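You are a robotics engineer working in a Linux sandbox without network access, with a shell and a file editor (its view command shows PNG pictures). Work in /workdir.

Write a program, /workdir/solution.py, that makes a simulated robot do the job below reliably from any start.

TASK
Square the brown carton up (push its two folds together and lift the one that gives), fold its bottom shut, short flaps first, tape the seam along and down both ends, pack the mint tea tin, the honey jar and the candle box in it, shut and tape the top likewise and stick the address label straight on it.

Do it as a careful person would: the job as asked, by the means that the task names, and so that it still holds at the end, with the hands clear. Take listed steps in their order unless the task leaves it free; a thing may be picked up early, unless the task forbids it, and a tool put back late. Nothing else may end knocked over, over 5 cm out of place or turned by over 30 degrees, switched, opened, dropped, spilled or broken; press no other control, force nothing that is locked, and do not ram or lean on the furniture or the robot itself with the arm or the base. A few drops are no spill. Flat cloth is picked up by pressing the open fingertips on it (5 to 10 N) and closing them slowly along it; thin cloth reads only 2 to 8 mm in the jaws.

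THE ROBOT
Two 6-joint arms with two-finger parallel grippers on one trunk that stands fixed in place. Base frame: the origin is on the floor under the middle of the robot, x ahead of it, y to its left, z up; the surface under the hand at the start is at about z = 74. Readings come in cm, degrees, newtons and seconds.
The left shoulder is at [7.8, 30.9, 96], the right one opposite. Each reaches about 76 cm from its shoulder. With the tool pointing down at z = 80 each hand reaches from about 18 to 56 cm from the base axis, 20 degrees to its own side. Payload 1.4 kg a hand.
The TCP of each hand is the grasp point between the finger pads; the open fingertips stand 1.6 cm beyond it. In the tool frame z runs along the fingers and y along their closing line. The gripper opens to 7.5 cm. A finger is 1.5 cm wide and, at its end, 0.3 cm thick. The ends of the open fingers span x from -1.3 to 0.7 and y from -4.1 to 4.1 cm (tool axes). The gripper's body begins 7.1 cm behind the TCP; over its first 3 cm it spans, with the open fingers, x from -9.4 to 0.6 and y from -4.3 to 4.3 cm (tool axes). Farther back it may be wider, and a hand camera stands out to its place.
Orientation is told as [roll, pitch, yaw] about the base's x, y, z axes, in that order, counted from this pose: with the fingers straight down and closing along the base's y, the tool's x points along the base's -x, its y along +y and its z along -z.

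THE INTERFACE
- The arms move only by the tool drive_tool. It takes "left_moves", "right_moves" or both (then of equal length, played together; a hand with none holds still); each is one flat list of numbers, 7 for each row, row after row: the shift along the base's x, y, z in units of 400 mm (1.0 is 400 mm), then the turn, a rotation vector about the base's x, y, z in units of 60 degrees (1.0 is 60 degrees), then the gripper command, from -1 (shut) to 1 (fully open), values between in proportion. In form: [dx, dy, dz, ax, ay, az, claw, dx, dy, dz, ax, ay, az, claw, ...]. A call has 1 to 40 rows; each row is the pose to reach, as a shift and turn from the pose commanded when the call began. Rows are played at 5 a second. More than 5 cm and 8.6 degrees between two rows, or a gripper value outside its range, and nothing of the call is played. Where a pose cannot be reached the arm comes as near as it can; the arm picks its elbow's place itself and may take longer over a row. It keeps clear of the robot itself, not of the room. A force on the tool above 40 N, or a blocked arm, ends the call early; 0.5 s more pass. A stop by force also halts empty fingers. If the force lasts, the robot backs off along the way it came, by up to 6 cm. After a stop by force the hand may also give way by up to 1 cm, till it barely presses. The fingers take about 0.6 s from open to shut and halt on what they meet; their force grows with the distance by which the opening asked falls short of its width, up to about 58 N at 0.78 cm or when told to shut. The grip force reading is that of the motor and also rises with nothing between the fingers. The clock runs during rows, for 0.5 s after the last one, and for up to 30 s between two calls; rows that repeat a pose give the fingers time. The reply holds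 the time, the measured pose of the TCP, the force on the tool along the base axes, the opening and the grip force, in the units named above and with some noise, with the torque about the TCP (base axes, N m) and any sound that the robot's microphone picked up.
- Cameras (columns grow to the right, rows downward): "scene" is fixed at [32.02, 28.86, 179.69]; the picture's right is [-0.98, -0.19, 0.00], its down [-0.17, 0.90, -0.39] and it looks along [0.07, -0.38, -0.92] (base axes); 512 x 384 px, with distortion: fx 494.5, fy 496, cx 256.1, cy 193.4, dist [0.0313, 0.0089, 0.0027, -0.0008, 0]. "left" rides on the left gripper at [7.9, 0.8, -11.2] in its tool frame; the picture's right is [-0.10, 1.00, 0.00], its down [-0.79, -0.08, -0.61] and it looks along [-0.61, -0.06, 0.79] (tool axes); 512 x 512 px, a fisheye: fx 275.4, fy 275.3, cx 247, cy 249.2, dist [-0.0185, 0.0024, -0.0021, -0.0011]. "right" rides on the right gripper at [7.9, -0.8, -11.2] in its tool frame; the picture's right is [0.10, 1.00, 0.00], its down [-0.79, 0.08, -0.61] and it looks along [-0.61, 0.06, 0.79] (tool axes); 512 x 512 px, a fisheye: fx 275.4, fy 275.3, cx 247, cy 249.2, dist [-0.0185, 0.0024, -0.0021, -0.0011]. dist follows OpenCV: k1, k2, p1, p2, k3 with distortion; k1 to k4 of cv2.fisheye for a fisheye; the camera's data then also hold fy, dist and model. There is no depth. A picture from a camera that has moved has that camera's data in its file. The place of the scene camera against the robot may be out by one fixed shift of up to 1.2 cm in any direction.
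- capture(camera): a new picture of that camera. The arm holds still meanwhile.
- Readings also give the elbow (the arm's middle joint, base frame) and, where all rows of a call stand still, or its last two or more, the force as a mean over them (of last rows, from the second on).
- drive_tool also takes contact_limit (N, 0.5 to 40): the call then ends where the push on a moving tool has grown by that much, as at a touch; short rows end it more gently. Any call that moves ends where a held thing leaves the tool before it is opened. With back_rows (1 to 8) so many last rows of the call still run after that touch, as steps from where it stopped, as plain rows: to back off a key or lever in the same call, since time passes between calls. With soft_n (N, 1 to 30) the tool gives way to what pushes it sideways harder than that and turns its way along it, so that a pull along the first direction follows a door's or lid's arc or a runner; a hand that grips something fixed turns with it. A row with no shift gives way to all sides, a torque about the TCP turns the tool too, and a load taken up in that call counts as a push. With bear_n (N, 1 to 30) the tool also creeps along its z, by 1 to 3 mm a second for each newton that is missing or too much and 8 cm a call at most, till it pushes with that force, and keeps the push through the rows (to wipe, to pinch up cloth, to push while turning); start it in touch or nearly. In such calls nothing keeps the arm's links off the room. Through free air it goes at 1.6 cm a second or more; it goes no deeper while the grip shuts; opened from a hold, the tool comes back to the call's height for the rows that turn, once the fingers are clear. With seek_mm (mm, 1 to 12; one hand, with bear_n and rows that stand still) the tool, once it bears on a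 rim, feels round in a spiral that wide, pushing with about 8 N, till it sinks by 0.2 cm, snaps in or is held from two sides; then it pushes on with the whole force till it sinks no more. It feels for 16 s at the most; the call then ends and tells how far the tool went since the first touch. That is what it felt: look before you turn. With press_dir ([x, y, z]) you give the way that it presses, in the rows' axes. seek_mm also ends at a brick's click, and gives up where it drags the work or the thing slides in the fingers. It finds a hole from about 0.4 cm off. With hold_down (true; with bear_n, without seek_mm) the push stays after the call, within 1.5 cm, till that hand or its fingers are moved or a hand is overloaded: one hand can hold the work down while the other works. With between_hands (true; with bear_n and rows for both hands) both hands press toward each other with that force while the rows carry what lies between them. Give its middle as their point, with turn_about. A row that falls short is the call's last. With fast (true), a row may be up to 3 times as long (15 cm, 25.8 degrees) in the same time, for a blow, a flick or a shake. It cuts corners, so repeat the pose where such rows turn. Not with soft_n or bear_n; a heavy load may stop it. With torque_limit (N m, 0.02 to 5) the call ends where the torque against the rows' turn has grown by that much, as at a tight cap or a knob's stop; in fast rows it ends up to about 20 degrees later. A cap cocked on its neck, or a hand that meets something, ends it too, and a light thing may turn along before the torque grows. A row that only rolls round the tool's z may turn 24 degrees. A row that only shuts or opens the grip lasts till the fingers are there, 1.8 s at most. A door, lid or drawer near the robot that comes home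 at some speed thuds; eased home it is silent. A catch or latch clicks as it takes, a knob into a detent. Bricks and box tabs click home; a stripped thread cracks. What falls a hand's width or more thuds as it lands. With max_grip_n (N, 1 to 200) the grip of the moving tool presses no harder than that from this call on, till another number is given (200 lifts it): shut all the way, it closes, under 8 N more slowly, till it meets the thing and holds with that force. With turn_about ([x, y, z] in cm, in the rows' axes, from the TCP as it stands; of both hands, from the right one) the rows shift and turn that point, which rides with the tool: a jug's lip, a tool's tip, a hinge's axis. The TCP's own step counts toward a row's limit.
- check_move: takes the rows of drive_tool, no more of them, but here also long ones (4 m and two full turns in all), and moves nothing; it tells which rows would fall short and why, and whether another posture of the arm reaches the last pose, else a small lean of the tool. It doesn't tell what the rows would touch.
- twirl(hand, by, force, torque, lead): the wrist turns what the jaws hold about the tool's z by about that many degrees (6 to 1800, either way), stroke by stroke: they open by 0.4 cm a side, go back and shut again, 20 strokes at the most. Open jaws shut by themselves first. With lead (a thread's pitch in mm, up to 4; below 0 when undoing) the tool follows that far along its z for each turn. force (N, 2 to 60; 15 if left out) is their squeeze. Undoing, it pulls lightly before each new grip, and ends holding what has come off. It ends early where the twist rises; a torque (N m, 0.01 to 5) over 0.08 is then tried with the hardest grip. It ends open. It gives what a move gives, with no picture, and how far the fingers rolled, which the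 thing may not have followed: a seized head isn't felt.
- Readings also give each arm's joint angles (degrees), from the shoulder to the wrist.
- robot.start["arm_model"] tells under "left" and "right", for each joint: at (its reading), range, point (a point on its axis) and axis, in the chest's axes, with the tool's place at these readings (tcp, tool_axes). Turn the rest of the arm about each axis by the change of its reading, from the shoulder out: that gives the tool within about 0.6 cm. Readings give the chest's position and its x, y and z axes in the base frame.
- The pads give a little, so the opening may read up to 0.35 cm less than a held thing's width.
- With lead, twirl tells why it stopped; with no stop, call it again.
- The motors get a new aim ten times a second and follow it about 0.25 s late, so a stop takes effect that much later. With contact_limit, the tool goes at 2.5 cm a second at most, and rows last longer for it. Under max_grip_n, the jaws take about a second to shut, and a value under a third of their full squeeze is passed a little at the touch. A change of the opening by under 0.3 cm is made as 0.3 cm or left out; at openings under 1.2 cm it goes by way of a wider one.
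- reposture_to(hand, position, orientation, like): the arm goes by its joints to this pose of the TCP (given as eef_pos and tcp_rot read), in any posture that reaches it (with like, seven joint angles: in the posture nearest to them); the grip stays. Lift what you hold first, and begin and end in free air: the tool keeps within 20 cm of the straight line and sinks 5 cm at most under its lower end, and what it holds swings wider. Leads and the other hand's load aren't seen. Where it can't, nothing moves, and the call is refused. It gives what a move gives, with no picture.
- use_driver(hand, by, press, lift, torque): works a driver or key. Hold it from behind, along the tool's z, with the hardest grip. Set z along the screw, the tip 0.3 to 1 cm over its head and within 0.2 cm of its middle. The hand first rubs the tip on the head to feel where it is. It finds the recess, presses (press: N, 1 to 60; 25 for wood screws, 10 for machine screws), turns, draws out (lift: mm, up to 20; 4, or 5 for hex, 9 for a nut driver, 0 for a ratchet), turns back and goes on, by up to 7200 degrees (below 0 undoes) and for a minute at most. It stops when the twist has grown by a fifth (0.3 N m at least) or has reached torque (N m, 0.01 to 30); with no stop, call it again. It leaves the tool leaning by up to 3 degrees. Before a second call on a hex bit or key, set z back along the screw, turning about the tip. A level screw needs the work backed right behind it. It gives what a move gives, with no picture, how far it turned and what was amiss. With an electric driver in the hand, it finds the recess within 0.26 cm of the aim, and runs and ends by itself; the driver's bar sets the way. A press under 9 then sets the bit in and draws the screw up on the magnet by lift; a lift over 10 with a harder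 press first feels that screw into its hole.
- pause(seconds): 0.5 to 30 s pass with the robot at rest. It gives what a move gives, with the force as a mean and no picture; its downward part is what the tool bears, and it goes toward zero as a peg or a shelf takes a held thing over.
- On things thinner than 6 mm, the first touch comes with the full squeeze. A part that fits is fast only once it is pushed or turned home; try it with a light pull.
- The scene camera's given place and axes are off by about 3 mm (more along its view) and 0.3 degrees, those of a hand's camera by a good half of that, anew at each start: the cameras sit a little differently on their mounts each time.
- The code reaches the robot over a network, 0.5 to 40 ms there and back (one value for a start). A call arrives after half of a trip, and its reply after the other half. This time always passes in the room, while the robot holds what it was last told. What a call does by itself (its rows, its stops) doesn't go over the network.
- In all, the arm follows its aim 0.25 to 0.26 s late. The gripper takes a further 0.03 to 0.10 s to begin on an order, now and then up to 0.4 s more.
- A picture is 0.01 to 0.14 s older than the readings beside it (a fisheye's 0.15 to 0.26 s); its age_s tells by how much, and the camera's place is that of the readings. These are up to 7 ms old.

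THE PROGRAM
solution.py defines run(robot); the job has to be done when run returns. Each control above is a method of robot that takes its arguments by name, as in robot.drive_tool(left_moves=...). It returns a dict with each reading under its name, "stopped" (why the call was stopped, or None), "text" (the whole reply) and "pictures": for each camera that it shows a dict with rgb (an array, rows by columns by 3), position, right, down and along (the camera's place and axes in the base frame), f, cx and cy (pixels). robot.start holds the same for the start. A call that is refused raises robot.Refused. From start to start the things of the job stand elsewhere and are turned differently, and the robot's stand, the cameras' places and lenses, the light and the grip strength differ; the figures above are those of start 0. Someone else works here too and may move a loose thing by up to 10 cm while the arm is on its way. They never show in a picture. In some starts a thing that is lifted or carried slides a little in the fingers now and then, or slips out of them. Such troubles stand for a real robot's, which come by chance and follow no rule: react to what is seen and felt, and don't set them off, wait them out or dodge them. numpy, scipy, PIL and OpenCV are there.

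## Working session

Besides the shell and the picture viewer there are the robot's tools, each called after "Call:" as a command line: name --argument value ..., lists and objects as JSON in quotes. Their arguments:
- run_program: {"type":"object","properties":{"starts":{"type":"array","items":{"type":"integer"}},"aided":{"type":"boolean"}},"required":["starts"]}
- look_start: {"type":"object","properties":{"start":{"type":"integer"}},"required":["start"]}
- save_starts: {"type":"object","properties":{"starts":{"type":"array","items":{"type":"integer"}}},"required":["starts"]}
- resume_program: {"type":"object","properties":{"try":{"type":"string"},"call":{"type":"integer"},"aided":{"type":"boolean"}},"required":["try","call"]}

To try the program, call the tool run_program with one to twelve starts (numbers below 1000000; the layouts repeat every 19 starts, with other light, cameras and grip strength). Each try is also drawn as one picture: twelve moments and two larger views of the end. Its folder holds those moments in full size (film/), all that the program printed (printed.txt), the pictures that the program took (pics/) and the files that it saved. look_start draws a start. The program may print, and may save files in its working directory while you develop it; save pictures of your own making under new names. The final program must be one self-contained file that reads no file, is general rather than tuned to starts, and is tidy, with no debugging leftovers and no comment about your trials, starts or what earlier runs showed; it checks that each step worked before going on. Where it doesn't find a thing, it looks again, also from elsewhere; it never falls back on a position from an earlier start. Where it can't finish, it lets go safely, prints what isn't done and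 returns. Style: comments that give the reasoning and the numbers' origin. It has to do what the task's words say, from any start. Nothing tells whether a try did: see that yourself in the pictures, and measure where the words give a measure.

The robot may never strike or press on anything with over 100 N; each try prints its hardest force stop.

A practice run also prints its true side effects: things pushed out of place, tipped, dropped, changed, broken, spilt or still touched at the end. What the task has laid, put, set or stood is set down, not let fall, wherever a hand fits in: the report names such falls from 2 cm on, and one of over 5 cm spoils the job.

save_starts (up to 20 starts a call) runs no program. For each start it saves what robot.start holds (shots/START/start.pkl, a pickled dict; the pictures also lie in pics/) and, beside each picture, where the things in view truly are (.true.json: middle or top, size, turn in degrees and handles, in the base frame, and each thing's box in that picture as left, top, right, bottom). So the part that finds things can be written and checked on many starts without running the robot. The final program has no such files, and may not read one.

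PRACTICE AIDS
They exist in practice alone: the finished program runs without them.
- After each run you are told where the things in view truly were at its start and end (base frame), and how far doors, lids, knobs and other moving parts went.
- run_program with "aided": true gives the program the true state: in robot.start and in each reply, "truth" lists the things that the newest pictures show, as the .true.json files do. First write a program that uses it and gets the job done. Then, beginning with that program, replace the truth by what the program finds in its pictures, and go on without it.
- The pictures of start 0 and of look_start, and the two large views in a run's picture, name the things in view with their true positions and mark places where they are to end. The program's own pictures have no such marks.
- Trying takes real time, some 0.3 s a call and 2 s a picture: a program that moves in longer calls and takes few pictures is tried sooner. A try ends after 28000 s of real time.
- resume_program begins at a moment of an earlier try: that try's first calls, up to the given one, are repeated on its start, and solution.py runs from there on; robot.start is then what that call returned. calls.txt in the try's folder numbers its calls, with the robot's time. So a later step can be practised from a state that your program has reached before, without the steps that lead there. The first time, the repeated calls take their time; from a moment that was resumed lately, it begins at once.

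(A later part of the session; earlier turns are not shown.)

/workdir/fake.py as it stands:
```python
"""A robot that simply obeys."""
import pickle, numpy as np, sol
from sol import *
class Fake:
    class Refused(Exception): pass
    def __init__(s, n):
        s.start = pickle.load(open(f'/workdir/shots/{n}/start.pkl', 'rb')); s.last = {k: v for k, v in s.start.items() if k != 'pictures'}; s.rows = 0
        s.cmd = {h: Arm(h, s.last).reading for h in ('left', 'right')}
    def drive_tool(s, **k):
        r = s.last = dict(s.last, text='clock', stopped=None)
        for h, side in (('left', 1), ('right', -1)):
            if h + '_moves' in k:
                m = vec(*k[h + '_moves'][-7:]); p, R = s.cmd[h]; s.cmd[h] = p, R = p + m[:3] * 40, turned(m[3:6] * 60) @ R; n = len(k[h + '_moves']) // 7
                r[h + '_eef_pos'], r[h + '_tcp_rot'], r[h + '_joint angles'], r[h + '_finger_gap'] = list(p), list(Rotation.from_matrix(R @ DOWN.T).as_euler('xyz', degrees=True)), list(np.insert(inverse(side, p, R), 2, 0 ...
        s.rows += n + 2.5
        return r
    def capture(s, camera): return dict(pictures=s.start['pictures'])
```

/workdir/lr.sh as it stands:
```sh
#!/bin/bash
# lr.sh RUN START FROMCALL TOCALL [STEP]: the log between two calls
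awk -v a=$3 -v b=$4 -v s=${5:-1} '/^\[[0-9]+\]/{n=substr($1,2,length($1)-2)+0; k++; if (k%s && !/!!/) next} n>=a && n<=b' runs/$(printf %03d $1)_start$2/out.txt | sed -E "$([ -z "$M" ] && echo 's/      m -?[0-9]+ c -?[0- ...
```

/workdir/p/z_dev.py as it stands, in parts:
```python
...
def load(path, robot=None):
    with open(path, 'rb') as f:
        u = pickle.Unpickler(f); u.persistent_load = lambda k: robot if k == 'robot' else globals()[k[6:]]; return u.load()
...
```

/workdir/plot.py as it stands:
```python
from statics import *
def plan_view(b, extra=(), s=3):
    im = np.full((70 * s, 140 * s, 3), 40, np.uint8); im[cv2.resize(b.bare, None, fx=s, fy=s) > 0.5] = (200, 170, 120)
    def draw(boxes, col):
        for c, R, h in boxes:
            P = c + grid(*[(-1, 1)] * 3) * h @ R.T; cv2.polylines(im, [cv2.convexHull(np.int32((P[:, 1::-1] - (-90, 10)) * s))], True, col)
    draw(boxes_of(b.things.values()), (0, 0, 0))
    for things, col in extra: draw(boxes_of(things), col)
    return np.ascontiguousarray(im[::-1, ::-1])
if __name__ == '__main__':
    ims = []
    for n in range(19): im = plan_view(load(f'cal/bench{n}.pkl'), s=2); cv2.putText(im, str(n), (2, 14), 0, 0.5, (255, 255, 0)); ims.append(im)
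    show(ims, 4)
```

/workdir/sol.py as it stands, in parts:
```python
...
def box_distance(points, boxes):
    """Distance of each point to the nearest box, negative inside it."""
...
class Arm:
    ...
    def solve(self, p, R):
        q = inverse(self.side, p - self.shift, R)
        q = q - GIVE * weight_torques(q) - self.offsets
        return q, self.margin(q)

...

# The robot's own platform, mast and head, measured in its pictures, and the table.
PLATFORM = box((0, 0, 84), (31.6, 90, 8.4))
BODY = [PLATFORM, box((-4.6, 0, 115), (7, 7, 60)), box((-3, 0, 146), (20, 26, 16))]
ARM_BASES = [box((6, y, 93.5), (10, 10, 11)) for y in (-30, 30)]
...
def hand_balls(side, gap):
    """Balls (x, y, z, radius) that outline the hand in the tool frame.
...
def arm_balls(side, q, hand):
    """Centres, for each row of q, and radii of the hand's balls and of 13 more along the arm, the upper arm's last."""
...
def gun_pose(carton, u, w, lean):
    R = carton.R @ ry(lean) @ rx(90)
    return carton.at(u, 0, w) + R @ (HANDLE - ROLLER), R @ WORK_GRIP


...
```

```bash
cd /workdir && for s in 9 2 18 5 4; do n=$(grep -a -n SIGHT runs/101_start$s/out.txt | head -1 | cut -d: -f1); tail -n +$((n-1)) runs/101_start$s/out.txt | head -9 | grep -a "^\[[0-9]*\] l\|LOOK" | sed -n '1p;2p;$p' | cut -c1-170; done; grep -a "^\[263\]" runs/101_start9/out.txt; ./lr.sh 101 4 185 345 3 | grep -av "tips\|^\[.*\] [lr] [^|]*| [^lr]" | cut -c1-170 | head -30
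```

```text
  LOOK carton 36.1 -18.4 -71.9 skew 89 moved 0.1 0.0 -0.2 score 0.50 err 0.0 0.1 0.0 -0.9
[259] l 33.9 -11.7 98.1 e -0.1 -0.0 -0.2 F -4 7 -3 | lb=94 fb=41 Bb=53 rb=96 Bt=2 th=88 28.3 -20.4 86.4 y-71 t90
[263] l 33.9 -11.7 91.5 e 0.3 0.6 0.5 F 2 -1 12 | lb=94 Bb=76 fb=89 rb=96 ft=5 th=88 26.8 -20.9 86.4 y-68 t90
  LOOK carton 34.1 -22.1 -61.3 skew 90 moved 0.0 -0.0 -0.1 score 0.55 err 0.3 0.1 0.0 0.7
[289] l 30.8 -16.0 98.0 e -0.1 0.0 -0.1 F -4 7 -4 | lb=95 fb=53 Bb=53 rb=96 ft=2 th=89 27.3 -25.7 86.4 y-62 t90
[290] l 30.8 -16.0 91.5 e -0.7 1.5 0.1 F 1 -1 17 | lb=95 fb=91 Bb=89 rb=96 ft=2 th=89 27.4 -25.7 86.4 y-61 t90
  LOOK carton 35.3 -23.8 -58.5 skew 88 moved 0.0 0.6 -0.5 score 0.51 err 0.1 0.3 0.0 -0.5
[260] l 31.6 -17.8 98.0 e -0.2 0.0 -0.4 F -3 7 -3 | lb=94 fb=50 Bb=53 rb=96 ft=2 th=89 29.2 -28.1 86.4 y-58 t90
[263] l 31.6 -17.8 91.5 e -0.5 1.1 0.2 F 1 -1 15 | lb=94 fb=90 Bb=88 rb=96 ft=2 th=88 29.2 -28.1 86.4 y-58 t90
  LOOK carton 38.1 -22.6 -66.2 skew 88 moved -0.1 0.2 -0.4 score 0.50 err -0.1 0.1 0.0 -0.2
[257] l 35.3 -16.2 98.0 e -0.2 -0.1 -0.6 F -5 7 -4 | lb=91 fb=46 Bb=52 rb=96 th=87 30.9 -26.2 86.4 y-66 t90
[261] l 35.3 -16.2 91.5 e -0.6 1.2 0.3 F 0 0 17 | lb=90 rb=96 th=87 30.9 -26.2 86.4 y-66 t90
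  LOOK carton 37.0 -20.5 -56.1 skew 89 moved -0.0 0.1 0.2 score 0.29 err -0.4 0.2 0.0 -0.1
[418] l 33.1 -14.7 98.0 e -0.3 -0.2 -0.3 F -4 7 -4 | lb=95 fb=52 Bb=24 rb=91 th=88 30.8 -24.2 86.4 y-56 t90
[422] l 33.1 -14.7 91.5 e -0.9 1.4 0.1 F -0 3 20 | lb=95 Bb=22 rb=91 Bt=7 th=87 30.8 -24.1 86.4 y-56 t90
[263] l 33.9 -11.7 91.5 e 0.3 0.6 0.5 F 2 -1 12 | lb=94 Bb=76 fb=89 rb=96 ft=5 th=88 26.8 -20.9 86.4 y-68 t90
  LOOK carton 36.7 -22.4 -61.5 skew 89 moved -0.5 -0.0 -1.2 score 0.49 err -0.3 -0.0 0.0 -1.5
MARK square call 187 cpu 35 clock None
[198] l 31.0 -11.9 97.0 e -0.1 -0.0 0.2 | r 42.4 -32.9 97.0 e 0.2 -0.1 -0.0 | fb=-21 Bb=-20 th=88 30.1 -25.1 86.4 y-60 t90
[201] l 32.0 -13.9 97.0 e -0.2 0.1 -0.3 | r 41.4 -30.9 97.0 e 0.1 -0.1 -0.1 | lb=19 rb=17 fb=-21 Bb=-20 th=86 29.9 -24.7 86.4 y-60 t90
[204] l 33.0 -15.7 96.2 e -0.0 0.2 0.0 | r 40.5 -29.1 96.2 e -0.0 0.2 0.0 | rb=38 lb=38 fb=-21 Bb=-20 th=86 29.9 -24.6 86.4 y-60 t90
[207] l 33.7 -17.1 94.7 e 0.0 0.1 -0.1 | r 39.7 -27.7 94.7 e 0.0 0.1 -0.2 | rb=62 lb=60 fb=-21 Bb=-20 th=86 29.9 -24.6 86.4 y-60 t90
[210] l 34.2 -18.0 92.7 e 0.1 -0.1 -0.2 | r 39.2 -26.7 92.7 e 0.1 -0.0 0.2 | rb=80 lb=81 fb=-21 Bb=-20 th=86 29.9 -24.6 86.4 y-60 t90
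[213] l 34.3 -18.3 90.6 e 0.1 -0.5 -0.2 | r 39.1 -26.5 90.6 e -2.0 0.7 -1.6 | lb=99 rb=110 fb=-22 Bb=-20 th=88 30.3 -24.9 86.4 y-61 t90
[216] l 34.1 -17.9 88.4 e -0.1 -0.2 0.0 | r 39.3 -26.9 88.4 e -0.2 0.1 0.3 | lb=124 rb=112 fb=-22 Bb=-20 th=88 32.0 -26.2 86.4 y-56 t90
[219] l 33.6 -16.9 86.6 e 0.1 -0.3 0.3 | r 39.8 -27.9 86.6 e 0.6 -0.0 0.0 | lb=147 rb=129 fb=-26 Bb=-20 th=87 32.7 -26.5 86.4 y-55 t90
[222] l 32.8 -15.3 85.2 e 0.5 -0.7 0.8 | r 40.6 -29.5 85.2 e 0.5 0.1 0.3 | lb=157 rb=152 fb=-26 th=88 32.4 -25.9 87.0 y-55 t90
[226] r 39.3 -27.1 95.6 e 0.3 0.0 -0.0 | lb=100 rb=100 fb=-26 Bb=-20 th=87 32.1 -26.2 86.4 y-56 t90
  LOOK carton 38.4 -22.6 -56.9 skew 86 moved 1.7 -0.2 4.5 score 0.37 err -0.3 0.2 0.0 -0.9
  FLAPS left 102 (0.58) right 100 (0.64) | true fb=-26 Bb=-20 lb=100 rb=100 th=87 32.1 -26.2 86.4 y-56 t90
[238] r 28.6 -28.2 96.4 e 0.1 -0.1 0.0 | l 48.1 -16.9 96.4 e 0.1 0.2 -0.3 | fb=-26 Bb=-20 lb=100 rb=100 th=87 32.1 -26.2 86.4 y-56 t90
[241] r 30.3 -27.1 97.3 e 0.1 0.2 0.2 | l 46.4 -18.0 97.3 e -0.6 -0.3 0.3 | fb=-12 Bb=-6 lb=95 rb=95 th=87 32.1 -25.7 86.6 y-60 t90
[244] r 32.2 -25.9 97.5 e -0.2 -0.1 -0.2 | l 44.5 -19.3 97.5 e 0.2 0.2 -0.1 | Bb=12 lb=95 rb=95 th=87 32.8 -25.3 86.4 y-61 t90
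[247] r 34.0 -24.7 96.9 e -0.4 -0.1 -0.3 | l 42.7 -20.4 96.9 e 0.8 0.3 -0.0 | fb=23 Bb=27 lb=95 rb=94 th=87 32.5 -25.5 86.4 y-62 t90
[250] r 35.5 -23.8 95.5 e 0.2 -0.4 -0.5 | l 41.2 -21.4 95.5 e -1.0 -0.6 1.1 | fb=12 Bb=41 lb=95 rb=94 Bt=5 th=87 36.6 -25.1 86.5 y-54 t90
[253] r 36.5 -23.1 93.6 e -0.2 -0.1 -0.3 | l 40.2 -22.1 93.6 e 0.5 0.1 -0.2 | fb=6 lb=95 Bb=67 rb=94 Bt=8 th=87 37.9 -24.3 87.5 y-52 t94
[256] r 36.9 -22.8 91.7 e -0.1 -0.1 -0.2 | l 39.8 -22.3 91.7 e 0.3 1.0 -1.4 | fb=5 lb=95 Bb=84 rb=92 Bt=2 th=89 38.3 -22.6 86.4 y-53 t90
  LOOK carton 47.1 -19.4 -64.0 skew 87 moved 8.7 3.2 -7.0 score 0.43 err -0.1 0.2 0.0 0.0
  FLAPS near 6 (0.47) far 48 (0.66) | true fb=5 lb=95 Bb=48 rb=92 th=87 40.1 -22.1 86.4 y-64 t90
[278] l 47.1 -16.5 91.7 e -0.0 -0.0 -0.3 | lb=95 fb=5 rb=92 th=88 39.8 -22.3 86.4 y-64 t90
[284] r 42.5 -24.6 97.4 e 0.4 0.1 -0.1 | lb=95 fb=14 rb=92 th=88 40.6 -21.9 86.4 y-64 t90
[287] r 44.4 -23.6 96.5 e 0.4 -0.0 -0.2 | lb=126 fb=8 Bb=67 rb=92 th=87 42.8 -20.2 86.4 y-61 t90
[297] l 49.7 -15.2 96.5 e 0.2 0.0 0.3 | r 44.4 -23.6 96.5 e 0.1 -0.0 -0.1 | fb=5 Bb=53 lb=95 rb=92 th=87 45.5 -19.5 86.4 y-54 t90
  LOOK carton 51.4 -15.8 -53.3 skew 88 moved 4.4 3.7 10.7 score 0.39 err -0.4 0.0 0.0 0.7
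  FLAPS near 8 (0.36) far 51 (0.63) | true lb=95 fb=5 Bb=53 rb=92 th=87 45.5 -19.5 86.4 y-54 t90
[318] l 50.9 -12.8 91.7 e -0.3 -0.3 -0.3 | lb=95 rb=92 fb=5 ft=2 th=87 43.6 -21.2 86.4 y-48 t90
```

```bash
cd /workdir && for s in 7 2 0 5 13; do echo "== $s"; awk '/MARK aside/{f=1} /MARK open/{f=0} f' runs/101_start$s/out.txt | grep -a -B1 "slack\|level\|RETRY" | grep -av "^--" | awk '/^\[/{l=$0; next} /slack/{print l, $0; l=""; next} {print}' | sed -E 's/[lrfB][bt]=-?[0-9]+ //g' | cut -c1-190 | head -$([ $s = 7 ] && echo 16 || echo 4); done
```

```text
== 7
  level 0.0
[101] r 27.7 -45.4 74.5 e -0.2 0.2 -0.1 F 3 -8 -3 | l 29.5 -7.4 74.1 e -0.2 -0.9 -0.2 F -4 11 4 | th=2 29.7 -18.9 74.2 y-93 t0   slack 1.1
[102] r 38.3 -51.6 74.5 e -0.7 1.9 -0.1 F -4 1 2 | l 35.4 -13.7 74.1 e -1.7 0.8 -0.2 F -7 10 5 | th=2 34.8 -23.6 74.2 y-84 t0   slack 1.1
[104] r 37.9 -47.1 83.1 e 1.0 -1.9 0.4 F 4 -11 -0 | l 35.4 -13.7 74.1 e -0.4 -0.4 0.0 F 2 2 0 | th=2 36.0 -24.5 76.9 y-85 t14   slack -1.6
  !! RETRY the carton does not open ['open_carton']
  level -0.3
  !! RETRY stopped in row 4 (left hand): the force on the tool passed its limit at 40 N (the readings are from after the stop); the commanded pose is now the measured one ['open_carton', 'go
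  level -0.3
[137] r 35.8 -51.0 74.2 e -0.2 0.6 -0.2 F 6 -6 -1 | l 33.9 -13.0 74.1 e -0.7 -0.5 0.4 F -4 8 3 | th=2 35.3 -24.3 74.2 y-86 t0 !! None stops so far: 1, the hardest at 40 N   slack 1.0
[138] r 39.3 -51.6 74.2 e -0.2 0.8 -0.3 F -6 0 3 | l 35.4 -13.8 74.1 e -0.9 -0.3 0.3 F -5 9 5 | th=2 36.2 -24.9 74.2 y-81 t0 !! None stops so far: 1, the hardest at 40 N   slack 1.0
[140] r 38.8 -47.2 82.8 e 0.5 -2.1 0.1 F 5 -13 1 | l 35.4 -13.8 74.1 e -0.7 -0.2 0.3 F -2 5 8 | th=2 36.4 -24.5 76.8 y-81 t14 !! None stops so far: 1, the hardest at 40 N   slack -2.0
  !! RETRY the carton does not open ['open_carton']
  level -0.4
[159] r 38.6 -51.0 73.8 e 0.1 0.2 0.0 F 5 -6 -1 | l 33.9 -13.3 74.1 e -0.8 -1.0 -0.0 F -2 8 3 | th=2 36.1 -24.9 74.2 y-82 t0 !! None stops so far: 1, the hardest at 40 N   slack 1.0
[160] r 40.3 -48.1 73.8 e -0.3 0.3 -0.1 F -5 -3 2 | l 32.5 -10.9 74.1 e -0.3 -0.9 0.2 F 2 -2 -2 | th=2 35.5 -22.3 74.2 y-78 t0 !! None stops so far: 1, the hardest at 40 N   slack 1.2
  !! RETRY stopped in row 13 (left hand): the arm was blocked; the commanded pose is now the measured one ['open_carton', 'swing', 'go', 'follow', 'play', 'drive', 'drive']
== 2
  level 0.1
[104] r 31.1 -39.2 74.6 e 0.1 1.0 -0.1 F 4 -5 -2 | l 34.1 -1.3 74.1 e -0.3 -0.1 0.1 F -1 10 7 | th=2 33.2 -12.2 74.2 y-94 t0   slack 1.1
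[105] r 38.4 -44.7 74.6 e -0.1 1.7 -0.0 F -3 0 1 | l 39.6 -6.7 74.1 e -2.1 0.6 0.1 F -10 14 10 | th=2 36.8 -17.0 74.2 y-93 t0   slack 1.2
[107] r 38.6 -40.3 83.2 e 1.1 -1.7 0.2 F 0 -10 -0 | l 39.6 -6.7 74.1 e -1.6 0.0 0.1 F -2 9 8 | th=2 37.6 -17.3 76.8 y-91 t14   slack -1.6
== 0
  level -0.0
[105] r 40.3 -44.4 74.5 e 0.2 1.2 -0.3 F 6 -5 -3 | l 42.4 -6.5 74.1 e -0.3 0.1 0.3 F -4 12 7 | th=2 40.9 -17.7 74.2 y-93 t0   slack 1.2
[106] r 41.7 -49.3 74.5 e -0.2 1.9 -0.2 F -5 2 1 | l 41.2 -11.2 74.1 e 1.5 0.7 0.4 F -3 14 9 | th=2 41.3 -21.8 74.2 y-93 t0   slack 1.2
[108] r 41.6 -44.8 83.1 e 0.5 -0.2 0.6 F 6 -9 1 | l 41.2 -11.2 74.1 e 0.9 -0.6 0.4 F 2 5 6 | th=41 41.0 -23.2 74.2 y-91 t0   slack 0.3
== 5
  level -0.2
[104] r 50.1 -36.6 74.3 e -0.2 0.7 -0.3 F 9 -7 -3 | l 41.4 0.5 74.1 e -0.2 -0.5 0.2 F -7 10 6 | th=2 43.9 -11.1 74.2 y-76 t0   slack 1.1
[105] r 47.0 -38.8 74.3 e -0.3 1.3 -0.1 F 7 -4 -3 | l 39.0 -1.6 74.1 e 1.6 0.7 0.2 F -2 10 6 | th=2 42.6 -12.2 74.2 y-80 t0   slack 1.0
[107] r 46.0 -34.4 82.9 e 0.2 -0.3 0.5 F 5 -7 2 | l 39.0 -1.6 74.1 e 0.8 -0.3 0.1 F 0 6 6 | th=40 42.0 -13.2 74.2 y-79 t0   slack 0.1
== 13
  level 0.1
[101] r 31.4 -39.9 74.6 e 0.4 1.0 -0.0 F 3 -5 -3 | l 43.3 -3.8 74.1 e -0.5 -0.1 0.4 F -3 11 8 | th=2 40.1 -13.8 74.2 y-107 t0   slack 1.1
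[102] r 39.3 -43.1 74.6 e -0.2 0.9 0.1 F 1 -3 -2 | l 38.5 -5.0 74.1 e 1.5 -0.4 0.6 F 3 4 0 | th=2 39.8 -16.0 74.2 y-91 t0   slack 1.3
[104] r 39.2 -38.6 83.2 e 0.4 -0.3 0.6 F 3 -7 -0 | l 38.5 -5.0 74.1 e 1.0 -0.5 0.4 F -0 6 6 | th=39 39.7 -16.2 74.2 y-89 t0   slack 0.3
```

```bash
cd /workdir && for s in 7 2 0 4; do echo "== $s"; awk '/MARK aside/{f=1} /MARK open/{f=0} f' runs/101_start$s/out.txt | grep -a -B1 "^\[.*\] r .* 8[23]\.[0-9] e .* | l .* 74\.[0-9] e" | grep -a "^\[" | head -4 | sed -E 's/[lrfB][bt]=-?[0-9]+ //g; s/!! None.*//' | cut -c1-150; done; F=1 ./lr.sh 101 7 118 124 | sed -E 's/[lrfB][bt]=-?[0-9]+ //g'| cut -c1-160 | grep -av tips
```

```text
== 7
[103] r 38.3 -51.6 74.5 e -0.6 1.9 -0.2 F 0 -9 2 | l 35.4 -13.7 74.1 e -1.2 0.2 -0.0 F -6 18 7 | th=2 35.1 -24.0 74.2 y-85 t0
[104] r 37.9 -47.1 83.1 e 1.0 -1.9 0.4 F 4 -11 -0 | l 35.4 -13.7 74.1 e -0.4 -0.4 0.0 F 2 2 0 | th=2 36.0 -24.5 76.9 y-85 t14
[139] r 39.3 -51.6 74.2 e -0.2 1.1 -0.4 F -4 -8 2 | l 35.4 -13.8 74.1 e -0.8 -0.6 0.5 F -4 14 5 | th=2 36.2 -24.9 74.2 y-81 t0 
[140] r 38.8 -47.2 82.8 e 0.5 -2.1 0.1 F 5 -13 1 | l 35.4 -13.8 74.1 e -0.7 -0.2 0.3 F -2 5 8 | th=2 36.4 -24.5 76.8 y-81 t14 
== 2
[106] r 38.4 -44.7 74.6 e -0.0 1.8 -0.1 F -4 -9 3 | l 39.6 -6.7 74.1 e -1.9 0.1 0.2 F -6 19 8 | th=2 37.0 -17.1 74.2 y-93 t0
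[107] r 38.6 -40.3 83.2 e 1.1 -1.7 0.2 F 0 -10 -0 | l 39.6 -6.7 74.1 e -1.6 0.0 0.1 F -2 9 8 | th=2 37.6 -17.3 76.8 y-91 t14
[128] r 38.8 -44.9 74.3 e -0.0 1.4 -0.2 F -3 -11 1 | l 39.2 -6.8 74.1 e -1.5 -0.2 0.2 F -7 18 6 | th=2 37.9 -17.8 74.2 y-88 t0
[129] r 38.9 -40.4 82.9 e -0.1 -0.4 0.6 F -1 -8 0 | l 39.2 -6.8 74.1 e -0.6 -0.7 0.1 F 1 6 7 | th=41 38.6 -18.5 74.2 y-89 t0
== 0
[107] r 41.7 -49.3 74.5 e 0.2 1.4 -0.2 F -4 -10 2 | l 41.2 -11.2 74.1 e 1.0 -0.4 0.5 F -4 19 6 | th=2 41.1 -22.7 74.2 y-91 t0
[108] r 41.6 -44.8 83.1 e 0.5 -0.2 0.6 F 6 -9 1 | l 41.2 -11.2 74.1 e 0.9 -0.6 0.4 F 2 5 6 | th=41 41.0 -23.2 74.2 y-91 t0
== 4
[106] r 39.4 -51.3 74.9 e 0.1 0.9 -0.3 F -3 -10 1 | l 37.8 -13.3 74.1 e -0.3 -0.5 0.5 F 0 13 4 | th=2 38.8 -23.6 74.3 y-87 t1
[107] r 39.2 -46.9 83.5 e 0.7 -2.2 0.4 F 2 -11 0 | l 37.8 -13.3 74.1 e 0.2 -0.3 0.2 F -1 7 8 | th=2 38.9 -23.4 77.1 y-87 t15
[128] r 40.0 -51.2 74.4 e -0.3 0.9 -0.1 F -3 -12 0 | l 38.1 -13.3 74.1 e -1.1 -0.6 0.2 F -7 19 6 | th=2 38.4 -23.7 74.2 y-86 t0
[129] r 39.8 -46.8 83.0 e 0.3 -0.6 0.8 F 4 -10 3 | l 38.1 -13.3 74.1 e -0.4 -0.7 0.0 F 0 4 6 | th=42 38.8 -24.2 74.2 y-86 t0
[121] r 35.9 -52.2 74.5 e -0.1 0.0 -0.1 F 0 0 2 | l 34.2 -12.2 74.1 e -0.2 0.0 0.2 F -2 4 11 | th=2 35.6 -24.8 74.2 y-87 t0
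[122] r 35.9 -52.2 74.0 e -0.0 -0.0 -0.3 F -1 2 7 | th=2 35.6 -24.8 74.2 y-87 t0
  level -0.3
[123] r 36.0 -51.4 74.1 e 0.0 0.0 -0.0 F -4 2 1 | l 33.8 -13.6 74.5 e 0.0 0.0 -0.0 F 2 -3 0 | th=2 35.4 -24.6 74.2 y-87 t0 !! stopped in row 4 (left hand): the 
  !! RETRY stopped in row 4 (left hand): the force on the tool passed its limit at 40 N (the readings are from after the stop); the commanded pose is now the me
[124] l 34.7 -12.2 78.1 e 0.3 0.4 -0.0 F 2 -4 -2 | th=2 35.4 -24.6 74.2 y-87 t0 !! None stops so far: 1, the hardest at 40 N
```

```bash
cd /workdir && grep -ah "^\[.*out of reach" runs/101_start*/out.txt runs/094_start*/out.txt | sed -E 's/ F [-0-9 ]+\|/ |/g; s/[lrfB][bt]=-?[0-9]+ //g; s/th=.*!!/!!/' | cut -c1-420 | head -9; cat dry.py | head -50
```

```text
[292] r 22.9 -0.6 109.0 e 0.0 0.0 -0.0 F 3 -2 -6 gap 2.17 | !! None right hand out of reach, approached as far as the arm can: row 5 (row 5: the arm would meet the robot's body; short by 1.0 cm and 2.0 degrees)
[229] r 21.2 -27.4 97.9 e -0.0 -0.0 0.0 | !! None right hand out of reach, approached as far as the arm can: row 21 (row 21: the arm would meet the robot's body; short by 0.3 cm and 9.0 degrees)
[230] r 21.2 -27.4 97.9 e -0.0 0.0 -0.0 | !! None right hand out of reach, approached as far as the arm can: row 1 (row 1: the arm would meet the robot's body; short by 0.4 cm and 7.0 degrees)
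[231] r 21.2 -27.4 97.9 e -0.0 0.0 -0.0 | !! None right hand out of reach, approached as far as the arm can: row 1 (row 1: the arm would meet the robot's body; short by 0.4 cm and 7.0 degrees)
[289] r 30.3 -0.1 110.3 e -0.0 0.0 -0.0 F 0 -5 -6 gap 2.17 | !! None right hand out of reach, approached as far as the arm can: row 1 (row 1: the arm would meet the other arm; short by 0.7 cm and 2.0 degrees)
[290] l 39.7 -13.3 91.7 e -0.0 -0.0 -0.0 | !! None left hand out of reach, approached as far as the arm can: row 1 (row 1: the arm would meet the other arm; short by 3.3 cm and 5.0 degrees)
[315] r 46.7 -70.6 83.2 e -0.0 -0.0 -0.0 | 50.4 1.8 89.5 y-7 t180 !! None right hand out of reach, approached as far as the arm can: row 5 (row 5: the arm can't take that pose from this posture; short by 0.9 cm and 0.0 degrees)
[289] r 31.6 1.6 111.7 e -0.0 0.0 -0.0 F 2 -4 -5 gap 2.18 | !! None right hand out of reach, approached as far as the arm can: row 4 (row 4: the arm would meet the other arm; short by 0.8 cm and 2.0 degrees)
[290] l 38.7 -9.8 91.0 e 0.0 0.0 -0.0 | !! None left hand out of reach, approached as far as the arm can: row 1 (row 1: the arm would meet the other arm; short by 3.2 cm and 7.0 degrees)
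"""dry runs: a robot that obeys and eyes that see what is expected"""
from plot import *
import sol, io, contextlib
from fake import Fake
class Obey(Fake):
    def __init__(s, rig):
        s.start = {}; s.rows = 0; s.cmd = {a.name: a.command for a in rig.arms}; s.last = {}; s.rig = rig
        for a in rig.arms:
            s.last.update({a.name + '_force': [0, 0, 0], a.name + '_finger_gap': a.gap})
    def drive_tool(s, **k):
        for a in s.rig.arms: k.setdefault(a.name + '_moves', [0] * 6 + [a.grip / 3.75 - 1])
        r = Fake.drive_tool(s, **k)
        for a in s.rig.arms:
            if a.grip == 0: r[a.name + '_finger_gap'] = s.width(a, k)
        return r
    def width(s, a, k):
        if 'max_grip_n' in k: s.__dict__[a.name] = {200: 2.17, 30: 0.3, 20: 4.8, 15: 0.05}[k['max_grip_n']]
        elif a.gap > 2.5 and not len(a.held): s.__dict__[a.name] = 0
        return s.__dict__.get(a.name, 0)
def look(self, model, *arms, aim=False, **k):
    if aim:
        for a in arms: self.view(a, model.at(), self.space(model.name).plus(model.boxes()), Z + 0.5 * Y * a.side)
    self.doubts = []; return self.note(model)
Bench.look = look; Rig.capture = lambda s, n: None; Rig.settle = lambda s, a: None; Rig.drive = sol._drive; Arm.lead = lambda s, q, h, p: 0 * q
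def bench_of(n):
    b = load(f'cal/bench{n}.pkl'); b.rig.robot = Obey(b.rig); b.views = []; b.doubts = []; b.failures = 0; b.left.cargo = b.right.cargo = None
    j, c, t = b.things['honey jar'], b.things['candle box'], b.things['mint tea tin']; b.note(replace(TRAY, x=j.x, y=j.y, yaw=math.degrees(math.atan2(c.y - t.y, c.x - t.x))))
    return b
```

```bash
cd /workdir && ./lr.sh 101 18 292 304 | sed -E 's/[lrfB][bt]=-?[0-9]+ //g; s/th=.*//' | cut -c1-110 | head -12; ./lr.sh 101 5 290 300 | sed -E 's/[lrfB][bt]=-?[0-9]+ //g; s/th=.*//' | cut -c1-110 | grep -a "\] r"; tail -c 600 runs/101_start18/calls.txt; ls runs/101_start18
```

```text
[292] r 22.9 -0.6 109.0 e 0.0 0.0 -0.0 gap 2.17 | 
  !! RETRY right hand out of reach, approached as far as the arm can: row 5 (row 5: the arm would meet the rob
[293] l 38.9 -18.2 94.7 e -0.1 -0.2 -0.1 | 
[294] r 23.5 -3.1 112.1 e 0.2 -0.2 2.1 gap 2.17 | 
[295] l 40.1 -16.2 97.8 e 0.4 -0.2 0.2 | 
[296] r 25.3 -6.5 115.9 e 0.3 -0.4 2.4 gap 2.17 | 
[297] l 27.2 44.9 103.3 e -0.0 -0.0 0.0 | 
[298] r 55.0 -42.7 89.5 e 0.1 -1.0 2.1 gap 2.17 | 
[299] r 35.2 -62.0 78.9 e -0.3 -0.6 2.0 gap 2.17 | 
[300] r 35.2 -62.0 78.9 e 0.4 -1.2 0.4 gap 2.17 | 
[301] r 35.2 -62.0 78.9 e 1.1 -2.2 1.5 gap 2.17 | 
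[302] r 35.2 -62.0 78.9 e 1.4 -1.9 1.5 gap 2.17 | 
[291] r 26.9 -0.7 112.3 e 0.3 0.6 2.7 gap 2.17 | 
[294] r 51.1 -54.7 87.4 e -0.1 -0.6 2.2 gap 2.17 | 50.4 1.8 89.5 y-7 t180
[295] r 39.5 -62.5 78.9 e -0.1 -0.2 1.8 gap 2.17 | 50.4 1.8 89.5 y-7 t180
[296] r 39.5 -62.4 78.9 e 0.3 -0.3 0.5 gap 2.17 | 50.4 1.8 89.5 y-7 t180
[297] r 39.5 -62.4 78.9 e 0.9 -1.3 0.6 gap 2.17 | 50.4 1.8 89.5 y-7 t180
[298] r 39.5 -62.4 78.9 e 1.1 -1.6 1.1 gap 2.17 | 50.4 1.8 89.5 y-7 t180
[299] r 39.5 -62.4 74.9 e 1.8 -2.7 4.1 gap 2.17 | 50.4 1.8 89.5 y-7 t180
[300] r 39.5 -62.4 74.9 e 2.2 -2.5 4.4 | 50.4 1.8 89.5 y-7 t180
 s drive_tool
319 604.3 s drive_tool
320 605.2 s drive_tool
321 609.8 s drive_tool
322 610.7 s drive_tool
323 615.9 s drive_tool
324 615.9 s capture
325 615.9 s capture
326 617.4 s drive_tool
327 618.6 s drive_tool
328 619.5 s drive_tool
329 620.4 s drive_tool
330 621.9 s drive_tool
331 623.9 s drive_tool
332 625.6 s drive_tool
333 626.6 s drive_tool
334 631.1 s drive_tool
335 632.1 s drive_tool
336 637.2 s drive_tool
337 637.2 s capture
338 637.3 s capture
339 638.8 s drive_tool
340 640.0 s drive_tool
341 640.9 s drive_tool
342 641.8 s drive_tool
343 643.3 s drive_tool
344 645.2 s drive_tool
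calls.txt
film
film.png
out.txt
pics
pics.pkl
printed.txt
solution.py
state_aside.pkl
state_bottom.pkl
state_open.pkl
state_square.pkl
state_survey.pkl
```

```bash
cd /workdir && grep -l "check_move(" *.py runs/*/solution.py | tail -3; f=$(grep -l "check_move" runs/*/calls.txt | tail -1); echo $f; grep -c check_move $f; grep -n -A3 "check_move(" $(dirname $f)/solution.py | cut -c1-220 | head -14; grep -ah -m3 -i "reach\|fall" $(dirname $f)/out.txt $(dirname $f)/printed.txt | cut -c1-400 | head -5; grep -n "^class Fake" -A22 fake.py | cut -c1-170
```

```text
runs/002_start18/solution.py
runs/090_start0/solution.py
runs/091_start7/solution.py
runs/091_start7/calls.txt
1339
2134:        try: return robot.check_move(left_moves=rows(L, l), right_moves=rows(Rr, r))['text']
2135-        except robot.Refused as e: return 'REFUSED ' + str(e)
2136-    t = time.time()
2137-    q = rng.uniform((-40, -45, 40, -85, 15, -110), (85, 75, 170, 85, 165, 110), (400000, 6)); p, R = forward(-1, q)
4:class Fake:
5-    class Refused(Exception): pass
6-    def __init__(s, n):
7-        s.start = pickle.load(open(f'/workdir/shots/{n}/start.pkl', 'rb')); s.last = {k: v for k, v in s.start.items() if k != 'pictures'}; s.rows = 0
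8-        s.cmd = {h: Arm(h, s.last).reading for h in ('left', 'right')}
9-    def drive_tool(s, **k):
10-        r = s.last = dict(s.last, text='clock', stopped=None)
11-        for h, side in (('left', 1), ('right', -1)):
12-            if h + '_moves' in k:
13-                m = vec(*k[h + '_moves'][-7:]); p, R = s.cmd[h]; s.cmd[h] = p, R = p + m[:3] * 40, turned(m[3:6] * 60) @ R; n = len(k[h + '_moves']) // 7
14-                r[h + '_eef_pos'], r[h + '_tcp_rot'], r[h + '_joint angles'], r[h + '_finger_gap'] = list(p), list(Rotation.from_matrix(R @ DOWN.T).as_euler('xyz', deg
15-        s.rows += n + 2.5
16-        return r
17-    def capture(s, camera): return dict(pictures=s.start['pictures'])
```

```bash
cd /workdir && sed -n 2128,2160p runs/091_start7/solution.py | cut -c1-200; head -c 900 runs/091_start7/out.txt; grep -a -m2 -i "fall\|reach" runs/002_start18/printed.txt | cut -c1-500; ls runs/091_start7
```

```text
        return [float(v) for q in qs for p, R in [forward(arm.side, q)] for v in (*(p - p0) / 40, *rotvec(R @ R0.T) / 60, -1)]
    def room(arm, q, boxes):
        c, r = arm_balls(arm.side, q[None], hand_balls(arm.side, 0)); return (box_distance(c, boxes) - r).min()
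    def body(arm, q):
        c, r = arm_balls(arm.side, q[None], hand_balls(arm.side, 0)); return (box_distance(c[:, :-5], [PLATFORM]) - r[:-5]).min()
    def ask(l, r):
        try: return robot.check_move(left_moves=rows(L, l), right_moves=rows(Rr, r))['text']
        except robot.Refused as e: return 'REFUSED ' + str(e)
    t = time.time()
    q = rng.uniform((-40, -45, 40, -85, 15, -110), (85, 75, 170, 85, 165, 110), (400000, 6)); p, R = forward(-1, q)
    QB = q[(abs(p - vec(25, -20, 90)) < vec(12, 28, 14)).all(1) & (R[:, 2, 2] < 0.3)]
    while len(out) < 2000 and time.time() - t < 420:
        ql, qr, q0 = QL[rng.integers(len(QL))], QR[rng.integers(len(QR))], QR[rng.integers(len(QR))]
        gap = 7.5 * (len(out) % 2)
        if len(out) % 7 < 2:
            ql, qr = L.aim, QB[rng.integers(len(QB))]
            if not -4 < body(Rr, qr) < 3: continue
        else:
            if min(body(L, ql), body(Rr, qr)) < 5 or not -5 < room(Rr, qr, link_boxes(1, ql, 0)) < 0: continue
        for _ in range(30):
            q0 = np.clip(qr + rng.normal(0, 22, 6), Q_MIN + 5, Q_MAX - 5)
            if body(Rr, q0) > 7 and room(Rr, q0, link_boxes(1, ql, 0)) > 8 and q0[2] > 35 and 10 < q0[4] < 170: break
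        else: continue
        k = np.linspace(0, 1, 4)[1:, None]; l = L.aim + k * (ql - L.aim); r = Rr.aim + k * (q0 - Rr.aim)
        line = q0 + np.linspace(0, 1, 31)[1:, None] * (qr - q0)
        text = ask(np.vstack([[L.aim] * 3, l, [ql] * 30]), np.vstack([r, [q0] * 3, line])); out.append((ql, line, text))
    pickle.dump(out, open('guard.pkl', 'wb')); print(len(out))
[1] l 27.6 45.1 103.1 e -0.1 -0.1 -0.1 F 3 1 3 | th=2 29.7 -19.0 74.2 y-93 t0
[2] r 27.6 -45.1 103.1 e -0.1 0.0 0.3 F 3 -1 2 | th=2 29.7 -19.0 74.2 y-93 t0
1339
right hand out of reach, approached as far as the arm can: row 2 (row 2: joint 4 at its end (1 is at the shoulder); short by 1.2 cm and 0.0 degrees)
dict_keys(['stopped', 'text', 'clock', 'left_eef_pos', 'left_tcp_rot', 'left_force', 'left_torque', 'left_finger_gap', 'left_grasp_force', 'left_joint angles', 'left_elbow', 'right_eef_pos', 'right_tcp_rot', 'right_force', 'right_torque', 'right_finger_gap', 'right_grasp_force', 'right_joint angles', 'right_elbow', 'right hand out of reach, approached as far as the arm can', "right joints allow a turn about the tool's z of", 'chest position', 'chest axes', 'truth', 'pictures'])
calls.txt
film
film.png
guard.pkl
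out.txt
pics
pics.pkl
printed.txt
solution.py
```

```bash
cd /workdir && python3 - <<'E'
import pickle,re,collections
out=pickle.load(open('runs/091_start7/guard.pkl','rb'))
seen=set()
for _,_,t in out:
    k=re.sub(r'[-\d.]+','#',t)[:60]
    if k not in seen: seen.add(k); print(repr(t[:520]))
    if len(seen)>3: break
E
```

```text
'every row is in reach'
'right hand would fall short: row 24, 25, 26, 27, 28, 29, 30, 31, 32, 33, 34, 35, 36 (row 24: the arm would meet the other arm; short by 1.7 cm and 2.0 degrees; another posture of the arm reaches the last pose)'
"left hand would fall short: row 6, 7, 8, 9, 10, 11, 12, 13, 14, 15, 16, 17, 18, 19, 20, 21, 22, 23, 24, 25, 26, 27, 28, 29, 30, 31, 32, 33, 34, 35, 36 (row 6: the arm can't take that pose from this posture; short by 21.8 cm and 190.0 degrees; another posture of the arm reaches the last pose)\nright hand would fall short: row 23, 24, 25, 26, 27, 28, 29, 30, 31, 32, 33, 34, 35, 36 (row 23: the arm would meet the other arm; short by 1.2 cm and 2.0 degrees; another posture of the arm reaches the last pose)"
'right hand would fall short: row 34, 35, 36 (row 34: the arm would meet the other arm; short by 0.3 cm and 0.0 degrees; another posture of the arm reaches the last pose)'
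```

```bash
cd /workdir && cat > q2.py <<'E'
from data import *
b,n,T = load('runs/101_start18/state_bottom.pkl'); r=b.right
c=replace(b.carton,x=35.3,y=-23.8,yaw=-58.5)
print('offsets',r.offsets,r.shift)
for u,w,lean in ((-12.5,7.2,48),(-14.3,6.8,38),(-14.3,4,38),(-12.4,-2,36),(-12.4,-2,56),(-15.5,-.5,56)):
    q,m=r.solve(*gun_pose(c,u,w,lean))
    cen,rad=arm_balls(-1,q[None],hand_balls(-1,2.2))
    print((u,w,lean),'q',q,'m %.0f'%m)
    for name,bx in (('platform',[PLATFORM]),('mast',BODY[1:2]),('head',BODY[2:]),('own base',ARM_BASES[:1])):
        d=(box_distance(cen,bx)-rad)[0][:-5]; k=d.argmin(); print('    ',name,'%.1f'%d[k],k-len(rad),cen[0,k],end='')
    print()
E
python3 q2.py
```

```text
offsets [-0.3  0.3 -0.5  9.9 -2.1 -1.8] [ 3.3  0.  -1.1]
(-12.5, 7.2, 48) q [ 93.5 -19.9 118.3  21.5 161.6  -3. ] m 15
     platform 18.2 -16 [  9.6 -11.6 108.3]     mast 1.8 -13 [  4.3  -2.3 125.1]     head 9.3 -13 [  4.3  -2.3 125.1]     own base 14.4 -16 [  9.6 -11.6 108.3]
(-14.3, 6.8, 38) q [ 98.7  -6.3 113.8  24.  168.5  -0.2] m 8
     platform 15.8 -16 [  7.3  -8.3 105.9]     mast -1.7 -13 [  0.8   3.7 120.5]     head 10.3 -8 [  4.1 -17.6 124.3]     own base 16.2 -16 [  7.3  -8.3 105.9]
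(-14.3, 4, 38) q [ 98.7  -5.5 119.5  17.5 168.5  -0.2] m 8
     platform 13.0 -16 [  7.3  -8.3 103.1]     mast -1.7 -13 [  0.8   3.7 117.7]     head 11.4 -7 [  4.6 -20.8 124.5]     own base 15.3 -16 [  7.3  -8.3 103.1]
(-12.4, -2, 36) q [ 97.8  -3.2 134.4  -2.8 168.4  -5.4] m 8
     platform 6.7 -16 [ 8.1 -9.6 96.8]     mast -0.9 -13 [  1.6   2.5 111.3]     head 12.6 -6 [  5.  -22.7 124.3]     own base 13.5 -16 [ 8.1 -9.6 96.8]
(-12.4, -2, 56) q [ 88.8 -27.7 140.4   1.2 155.5  -1.9] m 21
     platform 10.2 -16 [ 10.9 -13.2 100.3]     mast 4.4 -13 [  6.5  -5.9 118.4]     head 16.0 -13 [  6.5  -5.9 118.4]     own base 9.9 -16 [ 10.9 -13.2 100.3]
(-15.5, -0.5, 56) q [ 92.9 -20.7 131.6   8.2 158.8   3.9] m 18
     platform 11.6 -16 [  9.2 -10.5 101.7]     mast 2.1 -13 [  4.6  -2.7 119.6]     head 14.4 -10 [  5.3 -16.2 119. ]     own base 12.9 -16 [  9.2 -10.5 101.7]
```

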